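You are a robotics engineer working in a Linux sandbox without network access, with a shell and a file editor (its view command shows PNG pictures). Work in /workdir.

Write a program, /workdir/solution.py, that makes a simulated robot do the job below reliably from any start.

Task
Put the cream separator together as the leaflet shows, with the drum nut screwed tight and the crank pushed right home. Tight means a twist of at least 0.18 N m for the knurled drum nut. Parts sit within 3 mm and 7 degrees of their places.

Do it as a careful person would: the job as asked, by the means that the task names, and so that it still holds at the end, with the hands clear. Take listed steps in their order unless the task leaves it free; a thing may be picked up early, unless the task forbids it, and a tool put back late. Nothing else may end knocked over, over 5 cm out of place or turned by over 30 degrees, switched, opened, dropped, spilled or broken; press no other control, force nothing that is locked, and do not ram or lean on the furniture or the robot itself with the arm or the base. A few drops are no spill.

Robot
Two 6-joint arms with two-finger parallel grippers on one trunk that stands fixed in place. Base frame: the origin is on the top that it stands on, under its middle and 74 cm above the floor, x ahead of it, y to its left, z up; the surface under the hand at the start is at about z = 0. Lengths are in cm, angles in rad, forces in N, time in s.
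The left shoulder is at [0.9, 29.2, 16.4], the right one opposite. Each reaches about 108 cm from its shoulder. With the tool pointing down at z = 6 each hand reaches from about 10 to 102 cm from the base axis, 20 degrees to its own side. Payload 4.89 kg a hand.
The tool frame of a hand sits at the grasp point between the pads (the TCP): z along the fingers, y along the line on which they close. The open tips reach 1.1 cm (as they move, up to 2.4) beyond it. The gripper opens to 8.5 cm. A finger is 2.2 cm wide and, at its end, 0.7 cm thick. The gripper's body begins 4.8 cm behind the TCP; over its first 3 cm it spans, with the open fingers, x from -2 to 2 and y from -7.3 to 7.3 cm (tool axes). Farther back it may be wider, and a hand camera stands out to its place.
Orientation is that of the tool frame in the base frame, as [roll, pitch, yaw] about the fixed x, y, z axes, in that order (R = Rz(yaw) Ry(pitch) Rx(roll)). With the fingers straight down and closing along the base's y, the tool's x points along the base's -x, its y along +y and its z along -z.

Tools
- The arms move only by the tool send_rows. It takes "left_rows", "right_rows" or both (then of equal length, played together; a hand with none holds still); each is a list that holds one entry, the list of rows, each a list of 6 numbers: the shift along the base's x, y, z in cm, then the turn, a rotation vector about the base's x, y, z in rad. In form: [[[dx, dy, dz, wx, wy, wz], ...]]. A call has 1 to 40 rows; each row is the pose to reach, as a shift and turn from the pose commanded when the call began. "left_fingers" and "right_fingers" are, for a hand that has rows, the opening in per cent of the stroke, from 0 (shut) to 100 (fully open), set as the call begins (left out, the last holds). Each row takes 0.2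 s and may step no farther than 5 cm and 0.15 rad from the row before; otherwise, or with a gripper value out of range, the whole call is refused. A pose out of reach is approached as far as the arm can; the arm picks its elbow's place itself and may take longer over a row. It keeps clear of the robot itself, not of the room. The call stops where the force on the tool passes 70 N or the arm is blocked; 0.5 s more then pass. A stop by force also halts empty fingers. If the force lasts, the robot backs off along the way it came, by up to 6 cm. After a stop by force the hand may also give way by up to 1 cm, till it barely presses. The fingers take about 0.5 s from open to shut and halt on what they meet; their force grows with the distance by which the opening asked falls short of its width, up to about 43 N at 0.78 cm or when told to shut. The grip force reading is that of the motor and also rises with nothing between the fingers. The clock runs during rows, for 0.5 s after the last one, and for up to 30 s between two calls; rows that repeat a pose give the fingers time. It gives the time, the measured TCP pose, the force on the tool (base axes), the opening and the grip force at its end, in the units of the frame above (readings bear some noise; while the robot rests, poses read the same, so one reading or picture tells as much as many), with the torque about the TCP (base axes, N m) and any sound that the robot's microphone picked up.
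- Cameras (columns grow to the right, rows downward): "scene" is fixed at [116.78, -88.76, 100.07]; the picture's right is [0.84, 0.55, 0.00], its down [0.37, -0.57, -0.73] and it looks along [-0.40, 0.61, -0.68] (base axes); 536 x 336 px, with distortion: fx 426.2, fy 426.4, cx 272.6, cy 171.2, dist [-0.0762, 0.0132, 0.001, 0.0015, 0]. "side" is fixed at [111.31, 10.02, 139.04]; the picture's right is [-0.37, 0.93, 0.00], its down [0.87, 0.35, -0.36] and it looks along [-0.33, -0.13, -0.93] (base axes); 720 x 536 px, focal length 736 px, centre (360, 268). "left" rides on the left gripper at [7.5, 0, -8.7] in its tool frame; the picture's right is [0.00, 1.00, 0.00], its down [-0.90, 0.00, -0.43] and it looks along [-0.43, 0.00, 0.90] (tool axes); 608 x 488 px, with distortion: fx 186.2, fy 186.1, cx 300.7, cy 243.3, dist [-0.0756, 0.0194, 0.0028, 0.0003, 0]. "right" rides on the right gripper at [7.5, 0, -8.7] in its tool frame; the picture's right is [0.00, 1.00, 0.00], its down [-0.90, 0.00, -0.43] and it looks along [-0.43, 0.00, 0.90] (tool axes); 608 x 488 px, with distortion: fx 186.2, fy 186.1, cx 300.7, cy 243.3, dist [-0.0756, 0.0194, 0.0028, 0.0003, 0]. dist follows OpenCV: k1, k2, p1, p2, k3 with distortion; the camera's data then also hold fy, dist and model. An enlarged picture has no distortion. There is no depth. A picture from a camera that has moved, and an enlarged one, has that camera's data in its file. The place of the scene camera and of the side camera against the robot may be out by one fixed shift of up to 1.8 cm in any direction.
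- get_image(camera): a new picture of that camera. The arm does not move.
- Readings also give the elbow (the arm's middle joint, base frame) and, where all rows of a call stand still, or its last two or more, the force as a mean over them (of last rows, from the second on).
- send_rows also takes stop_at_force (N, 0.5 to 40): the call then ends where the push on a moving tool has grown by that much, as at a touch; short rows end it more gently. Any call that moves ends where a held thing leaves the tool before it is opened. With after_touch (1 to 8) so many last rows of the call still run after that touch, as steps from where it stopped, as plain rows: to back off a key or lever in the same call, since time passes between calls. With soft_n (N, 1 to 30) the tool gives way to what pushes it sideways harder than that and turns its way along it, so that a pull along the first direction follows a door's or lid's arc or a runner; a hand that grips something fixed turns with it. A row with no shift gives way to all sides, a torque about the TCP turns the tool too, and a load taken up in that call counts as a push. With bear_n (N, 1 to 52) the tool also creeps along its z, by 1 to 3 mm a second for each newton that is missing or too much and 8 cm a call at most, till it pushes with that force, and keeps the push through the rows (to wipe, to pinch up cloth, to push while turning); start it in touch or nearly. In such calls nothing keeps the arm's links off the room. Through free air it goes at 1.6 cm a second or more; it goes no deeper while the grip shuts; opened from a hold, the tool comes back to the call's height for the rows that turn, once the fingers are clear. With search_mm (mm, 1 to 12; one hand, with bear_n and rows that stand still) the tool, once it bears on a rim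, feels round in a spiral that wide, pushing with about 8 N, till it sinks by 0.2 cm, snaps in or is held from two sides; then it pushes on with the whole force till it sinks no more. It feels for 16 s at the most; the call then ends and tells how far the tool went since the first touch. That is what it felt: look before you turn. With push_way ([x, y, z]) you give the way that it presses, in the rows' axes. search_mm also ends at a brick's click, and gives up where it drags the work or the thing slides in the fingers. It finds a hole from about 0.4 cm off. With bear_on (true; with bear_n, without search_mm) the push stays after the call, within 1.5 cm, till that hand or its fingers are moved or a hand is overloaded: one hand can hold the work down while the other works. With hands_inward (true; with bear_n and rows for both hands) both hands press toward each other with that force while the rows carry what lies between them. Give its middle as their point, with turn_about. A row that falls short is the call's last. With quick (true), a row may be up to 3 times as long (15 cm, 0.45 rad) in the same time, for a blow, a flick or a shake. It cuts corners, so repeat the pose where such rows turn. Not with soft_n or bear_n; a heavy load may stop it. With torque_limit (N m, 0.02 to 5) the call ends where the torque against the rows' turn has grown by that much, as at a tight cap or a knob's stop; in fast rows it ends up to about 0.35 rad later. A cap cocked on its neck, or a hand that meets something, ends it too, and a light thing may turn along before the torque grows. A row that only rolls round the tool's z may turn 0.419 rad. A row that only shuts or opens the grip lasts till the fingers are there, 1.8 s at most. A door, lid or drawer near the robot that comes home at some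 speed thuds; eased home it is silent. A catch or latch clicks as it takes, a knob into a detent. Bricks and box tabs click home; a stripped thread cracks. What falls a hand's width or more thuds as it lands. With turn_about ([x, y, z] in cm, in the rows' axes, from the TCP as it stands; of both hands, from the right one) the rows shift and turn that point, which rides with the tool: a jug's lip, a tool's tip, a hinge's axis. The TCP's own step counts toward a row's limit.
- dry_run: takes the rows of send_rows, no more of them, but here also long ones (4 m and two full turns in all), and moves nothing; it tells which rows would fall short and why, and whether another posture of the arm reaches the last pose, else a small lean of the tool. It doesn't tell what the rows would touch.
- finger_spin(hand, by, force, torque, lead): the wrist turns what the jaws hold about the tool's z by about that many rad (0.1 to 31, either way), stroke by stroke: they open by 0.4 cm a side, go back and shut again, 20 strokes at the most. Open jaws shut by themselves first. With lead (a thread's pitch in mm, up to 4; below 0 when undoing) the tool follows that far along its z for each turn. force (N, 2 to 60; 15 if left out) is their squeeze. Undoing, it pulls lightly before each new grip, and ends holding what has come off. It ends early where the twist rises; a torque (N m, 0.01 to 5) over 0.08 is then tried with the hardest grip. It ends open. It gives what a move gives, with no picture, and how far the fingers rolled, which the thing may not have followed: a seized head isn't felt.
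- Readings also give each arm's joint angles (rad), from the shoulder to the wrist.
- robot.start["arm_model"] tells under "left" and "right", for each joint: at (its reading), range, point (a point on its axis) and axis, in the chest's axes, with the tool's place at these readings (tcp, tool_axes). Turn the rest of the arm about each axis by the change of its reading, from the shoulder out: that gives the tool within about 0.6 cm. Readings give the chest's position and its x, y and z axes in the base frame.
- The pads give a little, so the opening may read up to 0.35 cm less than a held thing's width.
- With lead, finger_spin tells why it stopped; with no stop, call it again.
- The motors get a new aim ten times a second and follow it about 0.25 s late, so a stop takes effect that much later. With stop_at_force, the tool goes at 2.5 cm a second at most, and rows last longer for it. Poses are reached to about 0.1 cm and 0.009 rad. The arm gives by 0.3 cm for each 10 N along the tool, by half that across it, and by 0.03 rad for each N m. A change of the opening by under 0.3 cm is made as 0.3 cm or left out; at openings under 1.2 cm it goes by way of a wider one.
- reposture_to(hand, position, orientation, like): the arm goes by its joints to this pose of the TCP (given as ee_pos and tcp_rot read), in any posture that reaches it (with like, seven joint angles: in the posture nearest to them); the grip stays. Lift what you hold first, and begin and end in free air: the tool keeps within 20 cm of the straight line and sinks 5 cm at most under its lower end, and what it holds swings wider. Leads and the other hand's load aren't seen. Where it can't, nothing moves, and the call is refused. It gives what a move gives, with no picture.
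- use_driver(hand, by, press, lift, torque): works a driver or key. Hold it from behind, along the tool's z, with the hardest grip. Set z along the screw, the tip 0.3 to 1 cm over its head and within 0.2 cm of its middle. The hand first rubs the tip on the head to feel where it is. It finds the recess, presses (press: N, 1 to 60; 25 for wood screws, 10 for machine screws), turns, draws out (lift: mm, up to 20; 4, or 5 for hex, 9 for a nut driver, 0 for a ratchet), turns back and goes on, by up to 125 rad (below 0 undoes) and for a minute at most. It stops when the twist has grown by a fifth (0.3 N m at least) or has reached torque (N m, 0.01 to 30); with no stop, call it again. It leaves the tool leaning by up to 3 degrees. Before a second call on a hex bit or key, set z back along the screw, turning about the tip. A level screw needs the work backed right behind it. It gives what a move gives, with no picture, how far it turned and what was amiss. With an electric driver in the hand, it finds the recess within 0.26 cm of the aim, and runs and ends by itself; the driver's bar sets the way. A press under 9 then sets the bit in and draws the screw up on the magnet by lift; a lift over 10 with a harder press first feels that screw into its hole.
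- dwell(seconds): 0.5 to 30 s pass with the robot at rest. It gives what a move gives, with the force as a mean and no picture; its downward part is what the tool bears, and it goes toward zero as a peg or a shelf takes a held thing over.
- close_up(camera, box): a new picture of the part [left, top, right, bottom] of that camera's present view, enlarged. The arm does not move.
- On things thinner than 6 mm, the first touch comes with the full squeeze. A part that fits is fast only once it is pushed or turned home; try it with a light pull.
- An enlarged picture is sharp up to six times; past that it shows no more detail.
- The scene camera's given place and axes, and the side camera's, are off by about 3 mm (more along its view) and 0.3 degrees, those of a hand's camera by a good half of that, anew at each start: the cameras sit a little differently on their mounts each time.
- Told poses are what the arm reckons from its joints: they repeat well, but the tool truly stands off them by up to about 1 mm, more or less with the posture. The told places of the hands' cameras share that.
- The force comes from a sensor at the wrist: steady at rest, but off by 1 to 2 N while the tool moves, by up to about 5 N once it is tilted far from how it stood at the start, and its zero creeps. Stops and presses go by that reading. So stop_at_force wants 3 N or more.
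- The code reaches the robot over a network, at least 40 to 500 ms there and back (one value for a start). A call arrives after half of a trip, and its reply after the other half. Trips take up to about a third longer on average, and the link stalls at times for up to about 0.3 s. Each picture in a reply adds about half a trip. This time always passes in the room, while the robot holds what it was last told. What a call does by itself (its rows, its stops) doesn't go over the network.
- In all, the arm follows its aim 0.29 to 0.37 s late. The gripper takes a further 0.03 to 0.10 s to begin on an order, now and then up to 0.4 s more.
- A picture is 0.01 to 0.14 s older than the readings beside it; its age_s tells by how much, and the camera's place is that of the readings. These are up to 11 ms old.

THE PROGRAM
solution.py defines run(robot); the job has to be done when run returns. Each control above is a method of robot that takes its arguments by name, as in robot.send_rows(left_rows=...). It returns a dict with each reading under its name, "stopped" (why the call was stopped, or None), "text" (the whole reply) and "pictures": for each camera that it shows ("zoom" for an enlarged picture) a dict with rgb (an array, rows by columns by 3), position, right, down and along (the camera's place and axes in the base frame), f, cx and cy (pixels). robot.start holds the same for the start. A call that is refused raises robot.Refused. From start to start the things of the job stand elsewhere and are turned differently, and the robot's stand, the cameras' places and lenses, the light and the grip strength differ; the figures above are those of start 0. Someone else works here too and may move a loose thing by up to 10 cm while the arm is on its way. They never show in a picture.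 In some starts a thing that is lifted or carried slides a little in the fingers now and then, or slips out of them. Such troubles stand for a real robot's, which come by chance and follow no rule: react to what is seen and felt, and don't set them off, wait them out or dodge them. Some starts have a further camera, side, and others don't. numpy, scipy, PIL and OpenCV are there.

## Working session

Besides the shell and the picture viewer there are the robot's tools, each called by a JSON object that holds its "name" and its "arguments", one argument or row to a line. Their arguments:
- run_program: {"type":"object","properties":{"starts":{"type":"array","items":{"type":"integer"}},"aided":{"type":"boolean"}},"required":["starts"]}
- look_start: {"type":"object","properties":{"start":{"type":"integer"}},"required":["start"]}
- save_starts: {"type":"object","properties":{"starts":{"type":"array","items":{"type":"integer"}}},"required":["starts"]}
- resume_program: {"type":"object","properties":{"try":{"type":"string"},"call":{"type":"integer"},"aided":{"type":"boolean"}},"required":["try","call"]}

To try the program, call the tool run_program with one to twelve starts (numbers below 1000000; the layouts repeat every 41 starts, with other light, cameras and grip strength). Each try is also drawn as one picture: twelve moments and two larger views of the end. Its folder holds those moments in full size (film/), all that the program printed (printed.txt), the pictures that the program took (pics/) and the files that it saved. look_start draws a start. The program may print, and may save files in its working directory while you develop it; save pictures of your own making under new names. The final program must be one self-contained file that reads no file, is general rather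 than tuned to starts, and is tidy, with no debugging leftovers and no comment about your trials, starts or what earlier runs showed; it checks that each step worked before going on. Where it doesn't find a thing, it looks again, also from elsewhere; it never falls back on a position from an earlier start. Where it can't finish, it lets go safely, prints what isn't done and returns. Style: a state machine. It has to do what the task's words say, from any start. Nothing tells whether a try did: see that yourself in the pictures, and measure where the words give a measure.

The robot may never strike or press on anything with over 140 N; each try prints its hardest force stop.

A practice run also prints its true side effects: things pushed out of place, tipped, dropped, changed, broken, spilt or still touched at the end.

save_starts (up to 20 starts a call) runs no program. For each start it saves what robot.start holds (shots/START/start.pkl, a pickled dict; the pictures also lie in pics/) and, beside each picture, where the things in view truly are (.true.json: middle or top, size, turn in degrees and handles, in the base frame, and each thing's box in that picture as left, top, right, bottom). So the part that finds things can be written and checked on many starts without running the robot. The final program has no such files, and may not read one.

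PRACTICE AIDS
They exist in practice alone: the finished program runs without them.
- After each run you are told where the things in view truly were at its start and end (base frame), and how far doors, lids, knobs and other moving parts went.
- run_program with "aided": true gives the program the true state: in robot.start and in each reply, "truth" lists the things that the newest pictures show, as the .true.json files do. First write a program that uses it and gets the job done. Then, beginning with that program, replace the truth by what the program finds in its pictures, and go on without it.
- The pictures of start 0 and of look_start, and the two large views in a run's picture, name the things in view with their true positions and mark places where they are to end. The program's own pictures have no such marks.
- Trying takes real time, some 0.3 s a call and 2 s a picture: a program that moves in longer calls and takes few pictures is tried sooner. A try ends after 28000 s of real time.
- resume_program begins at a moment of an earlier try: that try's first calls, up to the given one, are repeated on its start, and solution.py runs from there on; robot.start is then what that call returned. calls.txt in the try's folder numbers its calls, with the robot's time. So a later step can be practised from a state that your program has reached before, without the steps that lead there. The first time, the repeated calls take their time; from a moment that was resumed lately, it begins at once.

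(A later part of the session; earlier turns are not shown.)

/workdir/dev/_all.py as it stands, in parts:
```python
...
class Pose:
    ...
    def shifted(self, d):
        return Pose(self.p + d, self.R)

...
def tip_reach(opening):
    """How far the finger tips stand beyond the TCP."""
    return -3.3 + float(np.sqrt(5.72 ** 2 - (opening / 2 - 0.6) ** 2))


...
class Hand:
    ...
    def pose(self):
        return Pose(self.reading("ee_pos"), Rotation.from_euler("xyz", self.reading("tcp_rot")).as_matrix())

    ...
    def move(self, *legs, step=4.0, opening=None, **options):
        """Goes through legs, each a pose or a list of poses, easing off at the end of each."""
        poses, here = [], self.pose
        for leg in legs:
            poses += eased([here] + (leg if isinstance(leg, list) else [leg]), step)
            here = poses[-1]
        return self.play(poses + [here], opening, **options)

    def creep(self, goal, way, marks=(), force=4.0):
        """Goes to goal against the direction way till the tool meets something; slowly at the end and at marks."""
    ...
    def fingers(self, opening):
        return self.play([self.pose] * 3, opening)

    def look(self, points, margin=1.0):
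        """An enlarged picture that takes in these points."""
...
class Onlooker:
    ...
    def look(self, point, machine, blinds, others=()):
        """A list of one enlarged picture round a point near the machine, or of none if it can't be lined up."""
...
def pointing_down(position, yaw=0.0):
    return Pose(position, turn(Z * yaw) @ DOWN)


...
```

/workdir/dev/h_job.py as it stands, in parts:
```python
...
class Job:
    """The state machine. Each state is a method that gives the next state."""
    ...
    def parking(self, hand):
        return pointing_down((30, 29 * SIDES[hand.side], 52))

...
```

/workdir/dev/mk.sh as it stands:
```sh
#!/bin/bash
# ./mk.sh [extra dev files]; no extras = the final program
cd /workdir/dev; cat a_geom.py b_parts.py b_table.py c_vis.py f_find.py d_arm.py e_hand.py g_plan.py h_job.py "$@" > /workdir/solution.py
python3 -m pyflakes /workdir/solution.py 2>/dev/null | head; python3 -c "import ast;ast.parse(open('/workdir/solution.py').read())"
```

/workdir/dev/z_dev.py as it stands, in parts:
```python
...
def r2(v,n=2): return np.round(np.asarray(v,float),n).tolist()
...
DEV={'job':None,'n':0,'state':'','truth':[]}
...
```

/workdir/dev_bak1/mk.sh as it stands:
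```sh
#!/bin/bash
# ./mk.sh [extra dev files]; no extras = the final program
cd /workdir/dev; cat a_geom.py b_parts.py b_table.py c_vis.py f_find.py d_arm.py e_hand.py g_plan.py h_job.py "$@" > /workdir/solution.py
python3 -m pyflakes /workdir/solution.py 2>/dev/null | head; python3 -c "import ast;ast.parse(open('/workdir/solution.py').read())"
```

{"name": "run_program", "arguments": {
  "starts": [0,34],
  "aided": true
}}

```text
start 0: the program ran to its end; ended at 308 s after 143 calls; force stops 0; side effects: none; picture: runs/034_start0/film.png
truly, at the start (base frame, cm): separator stand middle [50.5, 7.9, 5.2], turned -86.0 degrees; drum bottom middle [29.4, -34.7, 4.9], turned 5.0 degrees; drum seal middle [39.4, -30.2, 1.9], turned 90.0 degrees; milk distributor middle [39.4, -21.8, 3.1], turned 90.0 degrees; cone disc middle [69.4, -41.7, 1.3], turned -25.0 degrees; cone disc middle [64.6, -30.2, 2.5], turned 90.0 degrees; cone disc middle [64.6, -21.8, 2.5], turned 90.0 degrees; cone disc middle [63.3, -3.6, 0.8], turned 178.0 degrees; cone disc middle [60.8, -42.4, 1.6], turned 70.0 degrees; cone disc middle [56.2, -30.2, 2.5], turned 90.0 degrees; cone disc middle [56.2, -21.8, 2.5], turned 90.0 degrees; brass cone middle [66.8, 5.6, 1.1], turned 143.0 degrees; drum hood middle [39.4, -13.4, 4.0], turned 90.0 degrees; milk float middle [47.5, -27.5, 1.8], turned -82.0 degrees; milk stopper middle [47.8, -21.8, 4.6], turned 90.0 degrees; separator crank middle [47.9, -13.5, 1.8], turned 90.0 degrees
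truly, at the end (base frame, cm): separator stand middle [50.5, 7.9, 5.2], turned -86.0 degrees; drum bottom middle [29.4, -34.7, 4.9], turned 5.0 degrees; drum seal middle [39.4, -30.2, 1.9], turned 90.0 degrees; milk distributor middle [39.4, -21.8, 3.1], turned 90.0 degrees; cone disc middle [69.4, -41.7, 1.3], turned -25.0 degrees; cone disc middle [64.6, -30.2, 2.5], turned 90.0 degrees; cone disc middle [64.6, -21.8, 2.5], turned 90.0 degrees; cone disc middle [63.3, -3.6, 0.8], turned 178.0 degrees; cone disc middle [60.8, -42.4, 1.6], turned 70.0 degrees; cone disc middle [56.2, -30.2, 2.5], turned 90.0 degrees; cone disc middle [56.2, -21.8, 2.5], turned 90.0 degrees; brass cone middle [66.8, 5.6, 1.1], turned 143.0 degrees; drum hood middle [39.4, -13.4, 4.0], turned 90.0 degrees; milk float middle [47.5, -27.5, 1.8], turned -82.0 degrees; milk stopper middle [47.8, -21.8, 4.6], turned 90.0 degrees; separator crank middle [51.2, -1.8, 4.9], turned -86.0 degrees
crank: the fingers missed it
crank: it isn't where it was

start 34: the program ran to its end; ended at 248 s after 120 calls; force stops 0; side effects: none; picture: runs/034_start34/film.png
truly, at the start (base frame, cm): separator stand middle [55.7, 9.4, 5.2], turned -112.0 degrees; drum bottom middle [40.8, -36.5, 5.7], turned 15.0 degrees; drum seal middle [44.4, -25.2, 1.9], turned 90.0 degrees; milk distributor middle [44.4, -16.8, 3.1], turned 90.0 degrees; cone disc middle [74.3, -32.6, 1.5], turned -15.0 degrees; cone disc middle [69.6, -25.2, 2.5], turned 90.0 degrees; cone disc middle [69.6, -16.8, 2.5], turned 90.0 degrees; cone disc middle [70.9, 0.3, 0.8], turned -49.0 degrees; cone disc middle [65.4, -31.9, 1.6], turned 88.0 degrees; cone disc middle [61.2, -25.2, 2.5], turned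 90.0 degrees; cone disc middle [61.2, -16.8, 2.5], turned 90.0 degrees; brass cone middle [70.5, 14.9, 1.1], turned 66.0 degrees; drum hood middle [44.4, -8.4, 4.0], turned 90.0 degrees; milk float middle [52.8, -25.2, 1.8], turned 90.0 degrees; milk stopper middle [53.4, -19.5, 1.4], turned 126.0 degrees; separator crank middle [52.9, -8.5, 1.8], turned 90.0 degrees
truly, at the end (base frame, cm): separator stand middle [55.7, 9.4, 5.2], turned -112.0 degrees; drum bottom middle [40.8, -36.5, 5.7], turned 15.0 degrees; drum seal middle [44.4, -25.2, 1.9], turned 90.0 degrees; milk distributor middle [44.4, -16.8, 3.1], turned 90.0 degrees; cone disc middle [74.3, -32.6, 1.5], turned -15.0 degrees; cone disc middle [69.6, -25.2, 2.5], turned 90.0 degrees; cone disc middle [69.6, -16.8, 2.5], turned 90.0 degrees; cone disc middle [70.9, 0.3, 0.8], turned -49.0 degrees; cone disc middle [65.4, -31.9, 1.6], turned 88.0 degrees; cone disc middle [61.2, -25.2, 2.5], turned 90.0 degrees; cone disc middle [61.2, -16.8, 2.5], turned 90.0 degrees; brass cone middle [70.5, 14.9, 1.1], turned 66.0 degrees; drum hood middle [44.4, -8.4, 4.0], turned 90.0 degrees; milk float middle [52.8, -25.2, 1.8], turned 90.0 degrees; milk stopper middle [53.4, -19.5, 1.4], turned 126.0 degrees; separator crank middle [52.0, 0.3, 4.9], turned -112.0 degrees
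```

```bash
cd /workdir; for s in 0 34; do echo == $s; grep -E '^ST|click|sound' runs/034_start$s/log.txt | cut -c1-170; done
```

```text
== 0
ST released x 8.67 ([51.2, -1.8, 4.9], -86.0, 2) [50.5, 7.9, 5.2] F [-1.8, 1.0, -1.8] w 1.61 0.0
ST before x 8.67 ([51.2, -1.8, 4.9], -86.0, 2) [50.5, 7.9, 5.2] F [-1.3, 0.2, 0.6] w 0.0 34.5
ST 15N x 8.77 ([51.2, -1.9, 5.0], -86.0, 0) [50.5, 7.9, 5.2] F [-2.9, -12.9, 1.2] w 0.0 33.2
ST back 0 x 8.77 ([51.2, -1.9, 5.0], -86.0, 0) [50.5, 7.9, 5.2] F [-2.2, -5.6, 0.5] w 0.0 34.4
ST back 1 x 8.67 ([51.2, -1.8, 4.9], -86.0, 2) [50.5, 7.9, 5.2] F [-1.1, 0.3, 0.5] w 0.0 34.0
ST back 2 x 8.67 ([51.2, -1.8, 4.9], -86.0, 2) [50.5, 7.9, 5.2] F [-1.2, 0.4, 0.4] w 0.0 34.7
ST back 3 x 8.67 ([51.2, -1.8, 4.9], -86.0, 2) [50.5, 7.9, 5.2] F [-1.4, 0.4, 0.6] w 0.0 34.9
ST back 4 x 8.67 ([51.2, -1.8, 4.9], -86.0, 2) [50.5, 7.9, 5.2] F [-1.3, 0.4, 0.6] w 0.0 34.6
ST back 5 x 8.67 ([51.2, -1.8, 4.9], -86.0, 2) [50.5, 7.9, 5.2] F [-1.1, 0.4, 0.4] w 0.0 34.3
ST back 6 x 8.67 ([51.2, -1.8, 4.9], -86.0, 2) [50.5, 7.9, 5.2] F [-1.3, 0.6, 0.7] w 0.0 34.6
ST dwell x 8.67 ([51.2, -1.8, 4.9], -86.0, 2) [50.5, 7.9, 5.2] F [-1.3, 0.6, 0.6] w 0.0 34.5
ST 15N x 8.77 ([51.2, -1.9, 5.0], -86.0, 0) [50.5, 7.9, 5.2] F [-3.5, -13.5, 1.2] w 0.0 32.9
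ST off x 8.67 ([51.2, -1.8, 4.9], -86.0, 2) [50.5, 7.9, 5.2] F [-1.1, -0.1, 0.6] w 0.0 34.9
ST over x 8.67 ([51.2, -1.8, 4.9], -86.0, 2) [50.5, 7.9, 5.2] F [-0.2, -0.4, 0.1] w 8.47 0.1
ST round x 8.67 ([51.2, -1.8, 4.9], -86.0, 2) [50.5, 7.9, 5.2] F [-0.1, 0.0, 0.5] w 8.47 0.1
ST ask 6.5 x 8.67 ([51.2, -1.8, 4.9], -86.0, 2) [50.5, 7.9, 5.2] F [0.0, -0.4, 0.5] w 6.51 0.1
ST ask 5.6 x 8.77 ([51.2, -1.9, 5.0], -86.0, 0) [50.5, 7.9, 5.2] F [0.0, -1.5, 0.6] w 5.6 1.1
ST ask 5.3 x 8.77 ([51.2, -1.9, 5.0], -86.0, 0) [50.5, 7.9, 5.2] F [0.2, -1.2, 0.6] w 5.6 11.7
ST ask 5.0 x 8.77 ([51.2, -1.9, 5.0], -86.0, 0) [50.5, 7.9, 5.2] F [-0.0, -0.6, 0.3] w 5.6 25.3
ST ask 0.0 x 8.77 ([51.2, -1.9, 5.0], -86.0, 0) [50.5, 7.9, 5.2] F [0.2, -0.5, 0.1] w 5.6 42.4
ST dwell x 8.77 ([51.2, -1.9, 5.0], -86.0, 0) [50.5, 7.9, 5.2] F [0.6, -0.4, -0.2] w 5.6 42.1
ST ask 5.6 x 8.67 ([51.2, -1.8, 4.9], -86.0, 1) [50.5, 7.9, 5.2] F [0.1, -0.4, 0.1] w 5.63 0.4
ST ask 6.5 x 8.67 ([51.2, -1.8, 4.9], -86.0, 2) [50.5, 7.9, 5.2] F [0.0, -0.2, 0.0] w 6.54 0.1
ST ask 8.5 x 8.67 ([51.2, -1.8, 4.9], -86.0, 2) [50.5, 7.9, 5.2] F [-0.0, -0.1, 0.0] w 8.5 0.1
ST dwell x 8.67 ([51.2, -1.8, 4.9], -86.0, 2) [50.5, 7.9, 5.2] F [0.0, -0.1, -0.0] w 8.5 0.2
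ST up x 8.67 ([51.2, -1.8, 4.9], -86.0, 2) [50.5, 7.9, 5.2] F [-0.2, -0.2, -0.1] w 8.5 0.1
== 34
ST released x 8.68 ([52.0, 0.4, 4.9], -112.0, 2) [55.7, 9.4, 5.2] F [-1.8, -0.5, 1.3] w 1.64 0.1
ST before x 8.68 ([52.0, 0.4, 4.9], -112.0, 2) [55.7, 9.4, 5.2] F [0.0, 0.8, -0.1] w 0.0 17.9
ST 15N x 8.77 ([52.0, 0.3, 5.0], -112.0, 0) [55.7, 9.4, 5.2] F [-5.4, -11.6, 0.9] w 0.0 14.1
ST back 0 x 8.77 ([52.0, 0.3, 5.0], -112.0, 0) [55.7, 9.4, 5.2] F [-2.4, -3.3, 0.1] w 0.0 14.1
ST back 1 x 8.68 ([52.0, 0.4, 4.9], -112.0, 2) [55.7, 9.4, 5.2] F [-0.5, 0.8, 0.0] w 0.0 18.0
ST back 2 x 8.68 ([52.0, 0.4, 4.9], -112.0, 2) [55.7, 9.4, 5.2] F [0.0, 1.0, -0.4] w 0.0 17.9
ST back 3 x 8.68 ([52.0, 0.4, 4.9], -112.0, 2) [55.7, 9.4, 5.2] F [0.1, 1.8, -0.9] w 0.0 18.4
ST back 4 x 8.68 ([52.0, 0.4, 4.9], -112.0, 2) [55.7, 9.4, 5.2] F [-0.2, 1.8, 0.0] w 0.0 18.0
ST back 5 x 8.68 ([52.0, 0.4, 4.9], -112.0, 2) [55.7, 9.4, 5.2] F [0.1, 1.4, -0.3] w 0.0 18.0
ST back 6 x 8.68 ([52.0, 0.4, 4.9], -112.0, 2) [55.7, 9.4, 5.2] F [0.0, 1.1, -0.3] w 0.0 18.0
ST dwell x 8.68 ([52.0, 0.4, 4.9], -112.0, 2) [55.7, 9.4, 5.2] F [0.0, 1.2, -0.3] w 0.0 18.4
ST 15N x 8.77 ([52.0, 0.3, 5.0], -112.0, 0) [55.7, 9.4, 5.2] F [-6.0, -12.0, 0.7] w 0.0 14.4
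ST off x 8.77 ([52.0, 0.3, 4.9], -113.0, 2) [55.7, 9.4, 5.2] F [-0.5, 1.1, -0.5] w 0.0 17.8
ST over x 8.77 ([52.0, 0.3, 4.9], -113.0, 2) [55.7, 9.4, 5.2] F [-0.1, -0.4, -0.2] w 8.53 0.1
ST round x 8.77 ([52.0, 0.3, 4.9], -113.0, 2) [55.7, 9.4, 5.2] F [-0.2, 0.2, 0.4] w 8.53 0.1
ST ask 6.5 x 8.77 ([52.0, 0.3, 4.9], -113.0, 2) [55.7, 9.4, 5.2] F [-0.3, -0.6, 0.3] w 6.52 0.1
ST ask 5.6 x 8.77 ([52.0, 0.3, 5.0], -113.0, 0) [55.7, 9.4, 5.2] F [-1.2, -2.5, 0.5] w 5.68 1.5
ST ask 5.3 x 8.77 ([52.0, 0.3, 5.0], -112.0, 0) [55.7, 9.4, 5.2] F [-1.7, -3.0, 1.0] w 5.6 7.0
ST ask 5.0 x 8.77 ([52.0, 0.3, 5.0], -112.0, 0) [55.7, 9.4, 5.2] F [-2.1, -3.5, 0.7] w 5.6 14.0
ST ask 0.0 x 8.77 ([52.0, 0.3, 5.0], -112.0, 0) [55.7, 9.4, 5.2] F [-2.5, -4.0, 0.6] w 5.6 23.2
ST dwell x 8.77 ([52.0, 0.3, 5.0], -112.0, 0) [55.7, 9.4, 5.2] F [-2.1, -4.6, -0.3] w 5.6 23.8
ST ask 5.6 x 8.77 ([52.0, 0.3, 5.0], -113.0, 0) [55.7, 9.4, 5.2] F [-1.1, -2.6, 0.6] w 5.64 1.9
ST ask 6.5 x 8.77 ([52.0, 0.3, 4.9], -112.0, 2) [55.7, 9.4, 5.2] F [-0.1, -0.9, 0.4] w 6.57 0.1
ST ask 8.5 x 8.77 ([52.0, 0.3, 4.9], -112.0, 2) [55.7, 9.4, 5.2] F [0.2, -0.4, 0.2] w 8.53 0.0
ST dwell x 8.77 ([52.0, 0.3, 4.9], -112.0, 2) [55.7, 9.4, 5.2] F [0.2, -0.4, 0.2] w 8.53 0.0
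ST up x 8.77 ([52.0, 0.3, 4.9], -112.0, 2) [55.7, 9.4, 5.2] F [0.3, -0.5, -0.5] w 8.53 0.0
```

```bash
cd /workdir
cat dev/t_slide.py; python3 dev/t_slide.py runs/030_start0 runs/030_start28 runs/030_start3 runs/030_start34 2>&1 | cut -c1-900 | head -60
```

```text
import re,sys,glob
for f in sorted(sum([glob.glob('/workdir/runs/%s*/log.txt'%a) for a in sys.argv[1:]],[])):
    L=open(f).read().split('\n'); out=[]
    for i,l in enumerate(L):
        if l.startswith('AIM '):
            name=' '.join(l.split()[1:-3])
            for m in L[i+1:i+6]:
                r=re.match(r'\s+fit %s s(\S+) n\d+ d\[(.*?)\] -> .* t(\S+)'%name,m)
                if r:
                    d=[float(v) for v in r.group(2).split(',')]; out.append('%s %.2f/%.2f'%(name[:6],(d[0]**2+d[1]**2)**.5,d[2])); break
        if 'left the tool' in l: out.append('LOST')
    print(f.split('/')[3],'; '.join(out))
```

```bash
cd /workdir; for s in 0 28; do echo == $s; grep -E -A7 '^GRIP' runs/030_start$s/printed.txt | grep -E '^GRIP|^CARRY|left the|fingers: (25.88|0.0)' | grep -B2 -A0 'left the' | sed -E 's/ T\[[^]]*\]//; s/, /,/g' | cut -c1-330 | head -42; done; ls -d runs/03*
```

```text
== 0
    c133  {right_fingers: 25.88} -> [63.26,-3.56,3.53] w2.55 F[0.7,0.2,3.3]  
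CARRY cone disc right t=305 c134
    c135  {} -> [54.41,7.48,20.06] w2.27 F[0.1,-0.2,-0.1] load [54.44,7.4,16.53] y20 t0.2 stopped in row 8 (right hand): the held thing left the tool; the commanded pose is now the measured one
cone disc: it has left the fingers
--
    c149  {right_fingers: 25.88} -> [56.15,-21.84,5.21] w2.55 F[-0.7,-0.3,4.2]  
CARRY cone disc right t=342 c150
    c151  {} -> [51.56,8.24,21.34] w2.31 F[0.1,-0.5,0.1] load [51.59,8.26,17.82] y25 t0.3 stopped in row 14 (right hand): the held thing left the tool; the commanded pose is now the measured one
--
GRIP cone disc right t=438 c194
    c197  {right_fingers: 25.88} -> [64.58,-30.22,5.19] w2.55 F[0.2,0.7,4.6]  
    c198  {} -> [64.52,-30.2,7.53] w2.13 F[-0.1,-0.2,0.1] load [64.49,-30.23,4.04] y0 t0.3 stopped in row 6 (right hand): the held thing left the tool; the commanded pose is now the measured one
cone disc: it has left the fingers
== 28
    c115  {right_fingers: 0.0} -> [36.93,-29.56,5.01] w0.48 F[-0.1,0.2,-1.3]  
CARRY seal right t=271 c116
    c117  {} -> [44.71,-20.17,11.95] w0.00 F[0.2,-0.2,-1.7] load [42.03,-21.37,9.43] y55 t1.8 stopped in row 6 (right hand): the held thing left the tool; the commanded pose is now the measured one
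seal: it has left the fingers
--
    c188  {right_fingers: 25.88} -> [51.19,-21.77,5.23] w2.60 F[-0.5,-0.3,2.7]  
CARRY cone disc right t=411 c189
    c190  {} -> [42.54,6.96,20.32] w2.20 F[0.2,0.2,1.0] load [42.54,6.95,16.81] y42 t0.3 stopped in row 19 (right hand): the held thing left the tool; the commanded pose is now the measured one
cone disc: it has left the fingers
--
    c336  {left_fingers: 0.0} -> [58.97,39.91,7.47] w7.99 F[0.9,-0.7,0.5]  
CARRY steel spout left t=847 c337
    c338  {} -> [42.57,6.88,23.37] w3.96 F[0.9,-0.6,0.1] load [42.58,6.92,16.87] y170 t0.0 stopped in row 22 (left hand): the held thing left the tool; the commanded pose is now the measured one
steel spout: it has left the fingers
runs/030_start0
runs/030_start28
runs/030_start3
runs/030_start34
runs/031_start0
runs/031_start28
runs/031_start3
runs/031_start34
runs/032_start0
runs/032_start3
runs/032_start34
runs/033_start0
runs/033_start34
runs/034_start0
runs/034_start34
```

```bash
cd /workdir; for s in 0 28 3 34; do echo == $s; grep -E '^  (back|out)' runs/031_start$s/log.txt | sed -E 's/.*w ([0-9.]+) ([0-9.]+) F.*\], ([0-9]+)\) \[(.*)\]/w\1 f\2 t\3 d[\4]/; s/, /,/g' | tr '\n' ';' | cut -c1-900; echo; done; sed -i "s#/workdir/runs/%s\*/log.txt'%a)#/workdir/runs/%s*/log.txt'%a)+glob.glob('/workdir/runs/%s*/printed.txt'%a)#" dev/t_slide.py; python3 dev/t_slide.py 030 028 029| cut -c1-900
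```

```text
== 0
w5.88 f0.0 t0 d[0.0,-0.0,-3.0];w5.11 f16.3 t1 d[0.0,0.0,-0.5];w5.11 f16.4 t1 d[0.0,0.0,-0.5];w5.11 f24.7 t0 d[-0.0,-0.0,-0.5];w5.11 f25.4 t0 d[0.0,0.0,-0.5];w5.11 f42.4 t1 d[0.0,0.0,-0.5];w5.11 f42.9 t1 d[-0.0,-0.0,-0.5];w5.11 f16.0 t0 d[0.0,0.0,-0.4];w5.11 f16.6 t1 d[-0.0,-0.0,-0.4];w5.11 f16.4 t0 d[0.0,0.1,-0.5];w5.11 f20.2 t5 d[0.1,0.0,-0.3];w5.11 f19.0 t1 d[-0.1,-0.1,-0.5];w5.11 f18.8 t0 d[-0.0,-0.0,-0.5];w5.11 f25.0 t1 d[-0.1,0.0,-0.4];w5.11 f25.4 t0 d[-0.1,-0.0,-0.5];w5.11 f42.9 t1 d[-0.0,-0.0,-0.5];w5.11 f42.9 t1 d[-0.0,-0.1,-0.5];w5.11 f16.1 t2 d[0.1,0.0,-0.4];w5.11 f16.5 t2 d[0.1,0.1,-0.3];w5.11 f16.5 t0 d[0.1,0.1,-0.4];w5.08 f19.7 t8 d[-0.1,0.2,-0.2];

== 28
w5.73 f0.1 t0 d[-0.0,0.0,-3.0];w5.12 f18.5 t1 d[0.0,-0.0,-0.4];w5.12 f18.3 t1 d[-0.0,0.0,-0.4];w5.12 f24.9 t0 d[-0.1,0.0,-0.5];w5.12 f24.4 t0 d[-0.0,0.0,-0.5];w5.12 f41.1 t0 d[0.0,-0.0,-0.4];w5.12 f42.1 t0 d[-0.0,0.1,-0.4];w5.12 f20.2 t0 d[0.0,0.0,-0.4];w5.12 f19.7 t1 d[-0.0,0.1,-0.4];w5.12 f19.4 t3 d[0.0,-0.1,-0.4];w5.12 f20.1 t3 d[0.0,-0.0,-0.4];w5.12 f20.8 t1 d[0.0,0.0,-0.5];w5.12 f20.2 t0 d[-0.0,0.0,-0.5];w5.12 f24.6 t1 d[-0.0,-0.0,-0.5];w5.12 f23.7 t0 d[-0.0,0.0,-0.4];w5.12 f41.7 t1 d[-0.1,-0.0,-0.5];w5.12 f42.0 t0 d[0.0,-0.0,-0.4];w5.12 f20.2 t1 d[0.0,0.1,-0.5];w5.12 f20.5 t0 d[0.1,0.1,-0.5];w5.12 f20.5 t1 d[-0.1,-0.1,-0.5];w5.12 f20.8 t1 d[-0.0,-0.0,-0.5];

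== 3
w5.84 f0.2 t0 d[-0.1,-0.0,-3.0];w5.11 f20.4 t1 d[-0.0,-0.0,-0.5];w5.11 f20.3 t0 d[-0.0,-0.1,-0.5];w5.11 f24.4 t1 d[0.0,-0.1,-0.5];w5.11 f24.5 t1 d[-0.0,-0.0,-0.4];w5.11 f41.9 t1 d[0.0,-0.1,-0.5];w5.11 f41.3 t1 d[0.0,-0.1,-0.5];w5.11 f19.8 t1 d[-0.0,-0.1,-0.4];w5.11 f20.8 t1 d[-0.0,-0.1,-0.4];w5.11 f20.5 t1 d[-0.0,-0.0,-0.4];w5.11 f20.5 t1 d[-0.1,-0.0,-0.5];w5.11 f20.5 t0 d[-0.1,-0.1,-0.5];w5.11 f20.3 t0 d[-0.0,-0.1,-0.5];w5.11 f24.7 t1 d[0.1,0.0,-0.5];w5.11 f24.8 t1 d[0.1,0.0,-0.4];w5.11 f41.5 t0 d[0.0,-0.1,-0.5];w5.11 f42.3 t0 d[-0.0,-0.0,-0.5];w5.11 f19.7 t0 d[-0.1,-0.1,-0.4];w5.11 f19.7 t0 d[-0.0,-0.1,-0.5];w5.11 f20.2 t1 d[-0.0,-0.0,-0.4];w5.11 f19.7 t1 d[-0.0,-0.0,-0.4];

== 34
w5.56 f0.1 t0 d[-0.1,-0.1,-3.0];w5.12 f19.3 t0 d[0.1,-0.1,-0.6];w5.12 f18.5 t0 d[-0.0,-0.0,-0.5];w5.12 f19.3 t0 d[0.1,0.0,-0.5];w5.12 f18.6 t0 d[0.1,0.0,-0.5];w5.12 f24.1 t1 d[0.1,-0.0,-0.5];w5.12 f23.6 t1 d[-0.0,0.0,-0.5];w5.12 f18.1 t0 d[0.0,-0.0,-0.5];w5.12 f18.4 t0 d[-0.0,0.0,-0.4];w5.12 f17.7 t2 d[-0.0,-0.0,-0.5];w5.12 f17.5 t2 d[-0.0,-0.1,-0.5];w5.12 f19.0 t0 d[0.0,0.0,-0.5];w5.12 f19.0 t0 d[0.1,0.0,-0.6];w5.12 f18.6 t1 d[-0.0,0.0,-0.4];w5.12 f18.3 t0 d[0.0,-0.0,-0.4];w5.12 f24.1 t3 d[0.1,0.0,-0.5];w5.12 f23.4 t3 d[0.0,0.0,-0.4];w5.12 f18.4 t4 d[0.0,-0.2,-0.5];w5.12 f18.3 t5 d[-0.1,-0.1,-0.4];w5.12 f18.4 t0 d[0.1,0.0,-0.4];w5.12 f18.8 t1 d[0.0,0.1,-0.5];

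028_start0 steel  0.25/-0.01; cream  0.10/0.07; float  0.04/0.00; float 0.05/-0.02; tank 0.07/0.01; stoppe 0.41/-0.32
028_start12 steel  0.09/0.03; cream  0.16/0.02; float  0.02/-0.03; float 0.11/0.08; tank 0.04/0.03; stoppe 0.10/-0.06
029_start12 
029_start31 
030_start0 drum b 0.22/-0.35; seal 0.15/0.09; distri 0.08/-0.01; LOST; LOST; cone d 0.09/0.03; cone d 0.08/0.05; LOST; cone d 0.07/0.03; cone d 0.10/0.11; cone d 0.13/0.04
030_start28 drum b 0.05/-0.41; LOST; seal 0.04/-0.03; distri 0.08/0.10; cone d 0.17/0.03; LOST; cone d 0.06/0.02; cone d 0.01/0.03; cone d 0.04/0.03; cone d 0.07/0.01; cone d 0.06/0.01; brass  0.07/0.06; hood 0.16/0.01; drum n 0.10/-0.11; LOST
030_start3 drum b 0.01/0.04; seal 0.09/-0.45; distri 0.07/0.06; cone d 0.12/0.02; cone d 0.11/0.03; cone d 0.11/-0.01; cone d 0.03/0.02; cone d 0.13/0.01; cone d 0.13/0.06; cone d 0.16/0.05; brass  0.15/0.03; hood 0.09/0.04; drum n 0.17/0.12; steel  0.10/-0.04; cream  0.25/0.04; float  0.07/0.06; float 0.03/0.15; tank 0.01/0.20; stoppe 0.83/0.13
030_start34 drum b 0.17/-0.03; LOST; LOST; seal 0.07/-0.32; distri 0.05/-0.04; cone d 0.05/-0.08; cone d 0.13/-0.01; cone d 0.09/0.00; cone d 0.06/-0.00; cone d 0.12/0.01; cone d 0.12/-0.02; cone d 0.11/0.15; brass  0.05/0.03; hood 0.17/0.02; drum n 0.16/0.06; steel  0.27/0.00; cream  0.20/0.03; float  0.13/0.05; float 0.13/0.06; tank 0.01/0.04; stoppe 0.14/0.04; crank 0.49/0.15
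```

```bash
cd /workdir/dev; cat > e22.py <<'EOF'

import sys
def run(robot):
    sys.stdout=open('log.txt','w')
    J=Job(robot); DEV['job']=J; R,L=J.hands; DEV['truth']=T0=robot.start['truth']
    def tr(name):
        T=[t for t in DEV['truth'] if t['name']==name]
        return T[0] if T else None
    J.hand=L; L.move(J.parking(L)); J.hand=h=R
    h.move(pointing_down((45,-22,35)),opening=8.5); h.look([(30,-40,0),(60,0,0)],4)
    def st(tag,name):
        h.look([h.pose(Z*1.8)],5); t=tr(name)
        print('ST',name[-4:],tag,'w',h.opening,t and (r2(np.array(t['centre'])-h.pose.p,1),t['tilt']),flush=True); return t
    known={n:tr(n) for n in ('drum hood','milk distributor')}
    for k in range(14):
        name,w,tip,half=(('drum hood',6.0,1.5,3.15),('milk distributor',1.7,1.8,2.3))[k%2]
        t=known[name]
        if not t or t['tilt']>3: continue
        C=np.array(t['centre']); G0=pointing_down([C[0],C[1],C[2]-half+tip+tip_reach(w)],0.78)
        h.move(G0.shifted(Z*14),opening=w+1.2); t=st('over',name)
        if not t or t['tilt']>3: known[name]=None; continue
        C=np.array(t['centre']); G0=pointing_down([C[0],C[1],C[2]-half+tip+tip_reach(w)],0.78)
        h.move(G0.shifted(Z*14),G0.shifted(Z*5)); h.creep(G0,Z); h.fingers(0); a=st('grip',name)
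        s=h.move(G0.shifted(Z*2.5),step=1); st('lift %s'%s,name)
        s=h.move(G0.shifted([0,0,14]),G0.shifted([12,5,14]),step=3); st('out %s'%s,name)
        s=h.move(G0.shifted([0,0,14]),G0.shifted(Z*3),step=3); t=st('back %s'%s,name)
        h.creep(G0,Z); h.fingers(w+1.2); t=known[name]=st('open',name); h.move(G0.shifted(Z*14))
    sys.stdout.flush()
EOF
./mk.sh z_dev.py e22.py
```

```text
(no output)
```

{"name": "run_program", "arguments": {
  "starts": [0,28,1,2,4,5,6,8],
  "aided": true
}}

```text
start 0: the program ran to its end; ended at 403 s after 227 calls; force stops 0; side effects: none; picture: runs/035_start0/film.png
truly, at the start (base frame, cm): separator stand middle [50.5, 7.9, 5.2], turned -86.0 degrees; drum bottom middle [29.4, -34.7, 4.9], turned 5.0 degrees; drum seal middle [39.4, -30.2, 1.9], turned 90.0 degrees; milk distributor middle [39.4, -21.8, 3.1], turned 90.0 degrees; cone disc middle [69.4, -41.7, 1.3], turned -25.0 degrees; cone disc middle [64.6, -30.2, 2.5], turned 90.0 degrees; cone disc middle [64.6, -21.8, 2.5], turned 90.0 degrees; cone disc middle [63.3, -3.6, 0.8], turned 178.0 degrees; cone disc middle [60.8, -42.4, 1.6], turned 70.0 degrees; cone disc middle [56.2, -30.2, 2.5], turned 90.0 degrees; cone disc middle [56.2, -21.8, 2.5], turned 90.0 degrees; brass cone middle [66.8, 5.6, 1.1], turned 143.0 degrees; drum hood middle [39.4, -13.4, 4.0], turned 90.0 degrees; milk float middle [47.5, -27.5, 1.8], turned -82.0 degrees; milk stopper middle [47.8, -21.8, 4.6], turned 90.0 degrees; separator crank middle [47.9, -13.5, 1.8], turned 90.0 degrees
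truly, at the end (base frame, cm): separator stand middle [50.5, 7.9, 5.2], turned -86.0 degrees; drum bottom middle [29.4, -34.7, 4.9], turned 5.0 degrees; drum seal middle [39.4, -30.2, 1.9], turned 90.0 degrees; milk distributor middle [39.2, -21.9, 3.1], turned 94.0 degrees; cone disc middle [69.4, -41.7, 1.3], turned -25.0 degrees; cone disc middle [64.6, -30.2, 2.5], turned 90.0 degrees; cone disc middle [64.6, -21.8, 2.5], turned 90.0 degrees; cone disc middle [63.3, -3.6, 0.8], turned 178.0 degrees; cone disc middle [60.8, -42.4, 1.6], turned 70.0 degrees; cone disc middle [56.2, -30.2, 2.5], turned 90.0 degrees; cone disc middle [56.2, -21.8, 2.5], turned 90.0 degrees; brass cone middle [66.8, 5.6, 1.1], turned 143.0 degrees; drum hood middle [39.8, -13.2, 4.0], turned 90.0 degrees; milk float middle [47.5, -27.5, 1.8], turned -82.0 degrees; milk stopper middle [47.8, -21.8, 4.6], turned 90.0 degrees; separator crank middle [47.9, -13.5, 1.8], turned 90.0 degrees

start 28: the program ran to its end; ended at 186 s after 115 calls; force stops 0; side effects: none; picture: runs/035_start28/film.png
truly, at the start (base frame, cm): separator stand middle [44.7, 5.9, 5.2], turned -25.0 degrees; drum bottom middle [25.9, -42.3, 4.6], turned 20.0 degrees; drum seal middle [34.4, -30.2, 1.9], turned 90.0 degrees; milk distributor middle [36.7, -21.3, 3.1], turned -110.0 degrees; cone disc middle [59.6, -38.6, 2.5], turned 90.0 degrees; cone disc middle [59.6, -30.2, 2.5], turned 90.0 degrees; cone disc middle [59.6, -21.8, 2.5], turned 90.0 degrees; cone disc middle [55.1, -14.1, 1.6], turned 143.0 degrees; cone disc middle [50.2, -42.1, 1.6], turned 90.0 degrees; cone disc middle [51.2, -30.2, 2.5], turned 90.0 degrees; cone disc middle [51.2, -21.8, 2.5],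 turned 90.0 degrees; brass cone middle [60.7, -0.2, 1.1], turned 7.0 degrees; drum hood middle [33.3, -7.5, 3.7], turned -87.0 degrees; milk float middle [43.5, -34.6, 1.8], turned -8.0 degrees; milk stopper middle [44.3, -24.0, 1.4], turned -36.0 degrees; separator crank middle [42.9, -13.5, 1.8], turned 90.0 degrees
truly, at the end (base frame, cm): separator stand middle [44.7, 5.9, 5.2], turned -25.0 degrees; drum bottom middle [25.9, -42.3, 4.6], turned 20.0 degrees; drum seal middle [34.4, -30.2, 1.9], turned 90.0 degrees; milk distributor middle [36.5, -21.2, 3.1], turned -110.0 degrees; cone disc middle [59.6, -38.6, 2.5], turned 90.0 degrees; cone disc middle [59.6, -30.2, 2.5], turned 90.0 degrees; cone disc middle [59.6, -21.8, 2.5], turned 90.0 degrees; cone disc middle [55.1, -14.1, 1.6], turned 143.0 degrees; cone disc middle [50.2, -42.1, 1.6], turned 90.0 degrees; cone disc middle [51.2, -30.2, 2.5], turned 90.0 degrees; cone disc middle [51.2, -21.8, 2.5], turned 90.0 degrees; brass cone middle [60.7, -0.2, 1.1], turned 7.0 degrees; drum hood middle [33.3, -7.5, 3.7], turned -87.0 degrees; milk float middle [43.5, -34.6, 1.8], turned -8.0 degrees; milk stopper middle [44.3, -24.0, 1.4], turned -36.0 degrees; separator crank middle [42.9, -13.5, 1.8], turned 90.0 degrees

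start 1: the program ran to its end; ended at 414 s after 227 calls; force stops 0; side effects: none; picture: runs/035_start1/film.png
truly, at the start (base frame, cm): separator stand middle [51.8, 15.2, 5.2], turned 11.0 degrees; drum bottom middle [34.4, -28.6, 5.7], turned 90.0 degrees; drum seal middle [34.4, -20.2, 1.9], turned 90.0 degrees; milk distributor middle [33.6, -13.4, 3.1], turned -90.0 degrees; cone disc middle [58.9, -34.3, 1.3], turned 152.0 degrees; cone disc middle [59.6, -20.2, 2.5], turned 90.0 degrees; cone disc middle [59.6, -11.8, 2.5], turned 90.0 degrees; cone disc middle [61.6, 2.7, 1.3], turned 76.0 degrees; cone disc middle [51.2, -28.6, 2.5], turned 90.0 degrees; cone disc middle [51.2, -20.2, 2.5], turned 90.0 degrees; cone disc middle [51.2, -11.8, 2.5], turned 90.0 degrees; brass cone middle [51.2, -3.4, 2.8], turned 90.0 degrees; drum hood middle [36.3, 13.7, 3.2], turned 82.0 degrees; milk float middle [42.8, -20.2, 1.8], turned 90.0 degrees; milk stopper middle [41.5, -14.5, 1.4], turned 63.0 degrees; separator crank middle [42.9, -3.5, 1.8], turned 90.0 degrees
truly, at the end (base frame, cm): separator stand middle [51.8, 15.2, 5.2], turned 11.0 degrees; drum bottom middle [34.4, -28.6, 5.7], turned 90.0 degrees; drum seal middle [34.4, -20.2, 1.9], turned 90.0 degrees; milk distributor middle [33.5, -13.0, 3.1], turned -87.0 degrees; cone disc middle [58.9, -34.3, 1.3], turned 152.0 degrees; cone disc middle [59.6, -20.2, 2.5], turned 90.0 degrees; cone disc middle [59.6, -11.8, 2.5], turned 90.0 degrees; cone disc middle [61.6, 2.7, 1.3], turned 76.0 degrees; cone disc middle [51.2, -28.6, 2.5], turned 90.0 degrees; cone disc middle [51.2, -20.2, 2.5], turned 90.0 degrees; cone disc middle [51.2, -11.8, 2.5], turned 90.0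 degrees; brass cone middle [51.2, -3.4, 2.8], turned 90.0 degrees; drum hood middle [36.1, 13.9, 3.2], turned 78.0 degrees; milk float middle [42.8, -20.2, 1.8], turned 90.0 degrees; milk stopper middle [41.5, -14.5, 1.4], turned 63.0 degrees; separator crank middle [42.9, -3.5, 1.8], turned 90.0 degrees

start 2: the program ran to its end; ended at 428 s after 227 calls; force stops 0; side effects: none; picture: runs/035_start2/film.png
truly, at the start (base frame, cm): separator stand middle [59.7, 10.9, 5.2], turned 10.0 degrees; drum bottom middle [44.4, -28.6, 5.7], turned 90.0 degrees; drum seal middle [44.4, -20.2, 1.9], turned 90.0 degrees; milk distributor middle [44.4, -11.8, 3.1], turned 90.0 degrees; cone disc middle [69.6, -28.6, 2.5], turned 90.0 degrees; cone disc middle [69.6, -20.2, 2.5], turned 90.0 degrees; cone disc middle [69.6, -11.8, 2.5], turned 90.0 degrees; cone disc middle [61.2, -3.5, 2.5], turned 105.0 degrees; cone disc middle [61.2, -28.6, 2.5], turned 90.0 degrees; cone disc middle [61.2, -20.2, 2.5], turned 90.0 degrees; cone disc middle [61.2, -11.8, 2.5], turned 90.0 degrees; brass cone middle [69.1, 23.5, 1.1], turned 30.0 degrees; drum hood middle [44.4, -3.4, 4.0], turned 90.0 degrees; milk float middle [53.7, -19.7, 1.8], turned 147.0 degrees; milk stopper middle [54.6, -13.2, 1.4], turned -53.0 degrees; separator crank middle [52.9, -3.5, 1.8], turned 90.0 degrees
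truly, at the end (base frame, cm): separator stand middle [59.7, 10.9, 5.2], turned 10.0 degrees; drum bottom middle [44.4, -28.6, 5.7], turned 90.0 degrees; drum seal middle [44.4, -20.2, 1.9], turned 90.0 degrees; milk distributor middle [44.5, -11.8, 3.1], turned 91.0 degrees; cone disc middle [69.6, -28.6, 2.5], turned 90.0 degrees; cone disc middle [69.6, -20.2, 2.5], turned 90.0 degrees; cone disc middle [69.6, -11.8, 2.5], turned 90.0 degrees; cone disc middle [61.2, -3.5, 2.5], turned 106.0 degrees; cone disc middle [61.2, -28.6, 2.5], turned 90.0 degrees; cone disc middle [61.2, -20.2, 2.5], turned 90.0 degrees; cone disc middle [61.2, -11.8, 2.5], turned 90.0 degrees; brass cone middle [69.1, 23.5, 1.1], turned 30.0 degrees; drum hood middle [44.3, -3.9, 4.0], turned 89.0 degrees; milk float middle [53.7, -19.7, 1.8], turned 147.0 degrees; milk stopper middle [54.6, -13.2, 1.4], turned -53.0 degrees; separator crank middle [52.9, -3.5, 1.8], turned 90.0 degrees

start 4: the program ran to its end; ended at 403 s after 227 calls; force stops 0; side effects: none; picture: runs/035_start4/film.png
truly, at the start (base frame, cm): separator stand middle [53.6, 3.1, 5.2], turned 27.0 degrees; drum bottom middle [34.3, -40.8, 4.9], turned 111.0 degrees; drum seal middle [44.4, -35.2, 1.9], turned 90.0 degrees; milk distributor middle [37.0, -32.3, 2.3], turned 161.0 degrees; cone disc middle [73.9, -45.1, 1.6], turned 94.0 degrees; cone disc middle [69.6, -35.2, 2.5], turned 90.0 degrees; cone disc middle [69.6, -26.8, 2.5], turned 90.0 degrees; cone disc middle [71.8, 2.9, 0.8], turned -32.0 degrees; cone disc middle [62.7, -48.7, 1.4], turned -100.0 degrees; cone disc middle [61.2, -35.2, 2.5], turned 90.0 degrees; cone disc middle [61.2, -26.8, 2.5], turned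 90.0 degrees; brass cone middle [63.0, -14.7, 1.9], turned -154.0 degrees; drum hood middle [44.4, -18.4, 4.0], turned 90.0 degrees; milk float middle [51.7, -34.2, 1.8], turned 172.0 degrees; milk stopper middle [72.8, -17.0, 1.4], turned 179.0 degrees; separator crank middle [52.9, -18.5, 1.8], turned 90.0 degrees
truly, at the end (base frame, cm): separator stand middle [53.6, 3.1, 5.2], turned 27.0 degrees; drum bottom middle [34.3, -40.8, 4.9], turned 111.0 degrees; drum seal middle [44.4, -35.2, 1.9], turned 90.0 degrees; milk distributor middle [31.8, -33.8, 2.3], turned 161.0 degrees; cone disc middle [73.9, -45.1, 1.6], turned 94.0 degrees; cone disc middle [69.6, -35.2, 2.5], turned 90.0 degrees; cone disc middle [69.6, -26.8, 2.5], turned 90.0 degrees; cone disc middle [71.8, 2.9, 0.8], turned -32.0 degrees; cone disc middle [62.7, -48.7, 1.4], turned -100.0 degrees; cone disc middle [61.2, -35.2, 2.5], turned 90.0 degrees; cone disc middle [61.2, -26.8, 2.5], turned 90.0 degrees; brass cone middle [63.0, -14.7, 1.9], turned -154.0 degrees; drum hood middle [43.2, -16.7, 4.0], turned 89.0 degrees; milk float middle [51.7, -34.2, 1.8], turned 172.0 degrees; milk stopper middle [72.8, -17.0, 1.4], turned 179.0 degrees; separator crank middle [52.9, -18.5, 1.8], turned 90.0 degrees

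start 5: the program ran to its end; ended at 366 s after 227 calls; force stops 1, the hardest at 70 N; side effects: none; picture: runs/035_start5/film.png
truly, at the start (base frame, cm): separator stand middle [49.6, 2.6, 5.2], turned 83.0 degrees; drum bottom middle [27.9, -33.1, 4.9], turned 157.0 degrees; drum seal middle [39.4, -30.2, 1.9], turned 90.0 degrees; milk distributor middle [41.2, -21.9, 3.1], turned 131.0 degrees; cone disc middle [69.4, -40.5, 1.5], turned 8.0 degrees; cone disc middle [64.6, -30.2, 2.5], turned 90.0 degrees; cone disc middle [64.6, -21.8, 2.5], turned 90.0 degrees; cone disc middle [62.9, 3.2, 0.8], turned 41.0 degrees; cone disc middle [56.2, -38.6, 2.5], turned 90.0 degrees; cone disc middle [56.2, -30.2, 2.5], turned 90.0 degrees; cone disc middle [56.2, -21.8, 2.5], turned 90.0 degrees; brass cone middle [56.2, -13.4, 2.8], turned 90.0 degrees; drum hood middle [39.4, -13.4, 4.0], turned 90.0 degrees; milk float middle [47.8, -30.2, 1.8], turned 90.0 degrees; milk stopper middle [68.3, -16.3, 1.3], turned -21.0 degrees; separator crank middle [47.9, -13.5, 1.8], turned 90.0 degrees
truly, at the end (base frame, cm): separator stand middle [49.6, 2.6, 5.2], turned 83.0 degrees; drum bottom middle [27.9, -33.1, 4.9], turned 157.0 degrees; drum seal middle [39.4, -30.2, 1.9], turned 90.0 degrees; milk distributor middle [42.2, -22.0, 3.1], turned 129.0 degrees; cone disc middle [69.5, -40.5, 1.5], turned 8.0 degrees; cone disc middle [64.6, -30.2, 2.5], turned 90.0 degrees; cone disc middle [64.6, -21.8, 2.5], turned 90.0 degrees; cone disc middle [62.9, 3.2, 0.8], turned 41.0 degrees; cone disc middle [56.2, -38.6, 2.5], turned 90.0 degrees; cone disc middle [56.2, -30.2, 2.5], turned 90.0 degrees; cone disc middle [56.2, -21.8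, 2.5], turned 90.0 degrees; brass cone middle [56.2, -13.4, 2.8], turned 90.0 degrees; drum hood middle [37.4, -11.3, 4.0], turned 90.0 degrees; milk float middle [47.8, -30.2, 1.8], turned 90.0 degrees; milk stopper middle [68.3, -16.3, 1.3], turned -21.0 degrees; separator crank middle [47.9, -13.5, 1.8], turned 90.0 degrees

start 6: the program ran to its end; ended at 420 s after 227 calls; force stops 1, the hardest at 70 N; side effects: none; picture: runs/035_start6/film.png
truly, at the start (base frame, cm): separator stand middle [60.5, 2.7, 5.2], turned 96.0 degrees; drum bottom middle [44.4, -43.6, 5.7], turned 90.0 degrees; drum seal middle [44.4, -35.2, 1.9], turned 90.0 degrees; milk distributor middle [37.1, -29.7, 2.3], turned -17.0 degrees; cone disc middle [69.6, -43.6, 2.5], turned 90.0 degrees; cone disc middle [69.6, -35.2, 2.5], turned 90.0 degrees; cone disc middle [69.6, -26.8, 2.5], turned 90.0 degrees; cone disc middle [69.2, -12.9, 1.4], turned 89.0 degrees; cone disc middle [61.3, -47.5, 1.6], turned -40.0 degrees; cone disc middle [61.2, -35.2, 2.5], turned 90.0 degrees; cone disc middle [61.2, -26.8, 2.5], turned 90.0 degrees; brass cone middle [61.2, -18.4, 2.8], turned 90.0 degrees; drum hood middle [44.1, -2.5, 3.2], turned -70.0 degrees; milk float middle [53.2, -39.0, 1.8], turned 143.0 degrees; milk stopper middle [55.2, -29.3, 1.4], turned -27.0 degrees; separator crank middle [52.9, -18.5, 1.8], turned 90.0 degrees
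truly, at the end (base frame, cm): separator stand middle [60.5, 2.7, 5.2], turned 96.0 degrees; drum bottom middle [44.4, -43.6, 5.7], turned 90.0 degrees; drum seal middle [44.4, -35.2, 1.9], turned 90.0 degrees; milk distributor middle [37.6, -30.0, 2.3], turned -15.0 degrees; cone disc middle [69.6, -43.6, 2.5], turned 90.0 degrees; cone disc middle [69.6, -35.2, 2.5], turned 90.0 degrees; cone disc middle [69.6, -26.8, 2.5], turned 90.0 degrees; cone disc middle [69.2, -12.9, 1.4], turned 89.0 degrees; cone disc middle [61.3, -47.5, 1.6], turned -40.0 degrees; cone disc middle [61.2, -35.2, 2.5], turned 90.0 degrees; cone disc middle [61.2, -26.8, 2.5], turned 90.0 degrees; brass cone middle [61.2, -18.4, 2.8], turned 90.0 degrees; drum hood middle [48.7, 3.0, 3.2], turned -73.0 degrees; milk float middle [53.2, -39.0, 1.8], turned 143.0 degrees; milk stopper middle [55.2, -29.3, 1.4], turned -27.0 degrees; separator crank middle [52.9, -18.5, 1.8], turned 90.0 degrees

start 8: the program ran to its end; ended at 404 s after 227 calls; force stops 0; side effects: none; picture: runs/035_start8/film.png
truly, at the start (base frame, cm): separator stand middle [57.3, 11.4, 5.2], turned -93.0 degrees; drum bottom middle [27.6, -29.9, 4.9], turned 74.0 degrees; drum seal middle [40.6, -29.8, 1.9], turned 93.0 degrees; milk distributor middle [40.2, -21.4, 3.1], turned 93.0 degrees; cone disc middle [66.2, -36.9, 2.5], turned 93.0 degrees; cone disc middle [65.8, -28.5, 2.5], turned 93.0 degrees; cone disc middle [65.3, -20.1, 2.5], turned 93.0 degrees; cone disc middle [64.9, -11.7, 2.5], turned 93.0 degrees; cone disc middle [54.0, -36.2, 1.6], turned 4.0 degrees; cone disc middle [57.4, -28.9, 2.5], turned 93.0 degrees; cone disc middle [57.0, -20.5, 2.5], turned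 93.0 degrees; brass cone middle [56.3, -8.2, 1.9], turned -164.0 degrees; drum hood middle [41.3, 6.9, 3.2], turned 52.0 degrees; milk float middle [50.1, -27.5, 1.8], turned 66.0 degrees; milk stopper middle [48.6, -21.0, 4.6], turned 93.0 degrees; separator crank middle [48.2, -12.7, 1.8], turned 93.0 degrees
truly, at the end (base frame, cm): separator stand middle [57.3, 11.4, 5.2], turned -93.0 degrees; drum bottom middle [27.6, -29.9, 4.9], turned 74.0 degrees; drum seal middle [40.6, -29.8, 1.9], turned 93.0 degrees; milk distributor middle [40.0, -21.3, 3.1], turned 92.0 degrees; cone disc middle [66.2, -36.9, 2.5], turned 93.0 degrees; cone disc middle [65.8, -28.5, 2.5], turned 93.0 degrees; cone disc middle [65.3, -20.1, 2.5], turned 93.0 degrees; cone disc middle [64.9, -11.7, 2.5], turned 93.0 degrees; cone disc middle [54.0, -36.2, 1.6], turned 4.0 degrees; cone disc middle [57.4, -28.9, 2.5], turned 93.0 degrees; cone disc middle [57.0, -20.5, 2.5], turned 93.0 degrees; brass cone middle [56.3, -8.2, 1.9], turned -164.0 degrees; drum hood middle [41.2, 7.1, 3.2], turned 53.0 degrees; milk float middle [50.1, -27.5, 1.8], turned 66.0 degrees; milk stopper middle [48.6, -21.0, 4.6], turned 93.0 degrees; separator crank middle [48.2, -12.7, 1.8], turned 93.0 degrees
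```

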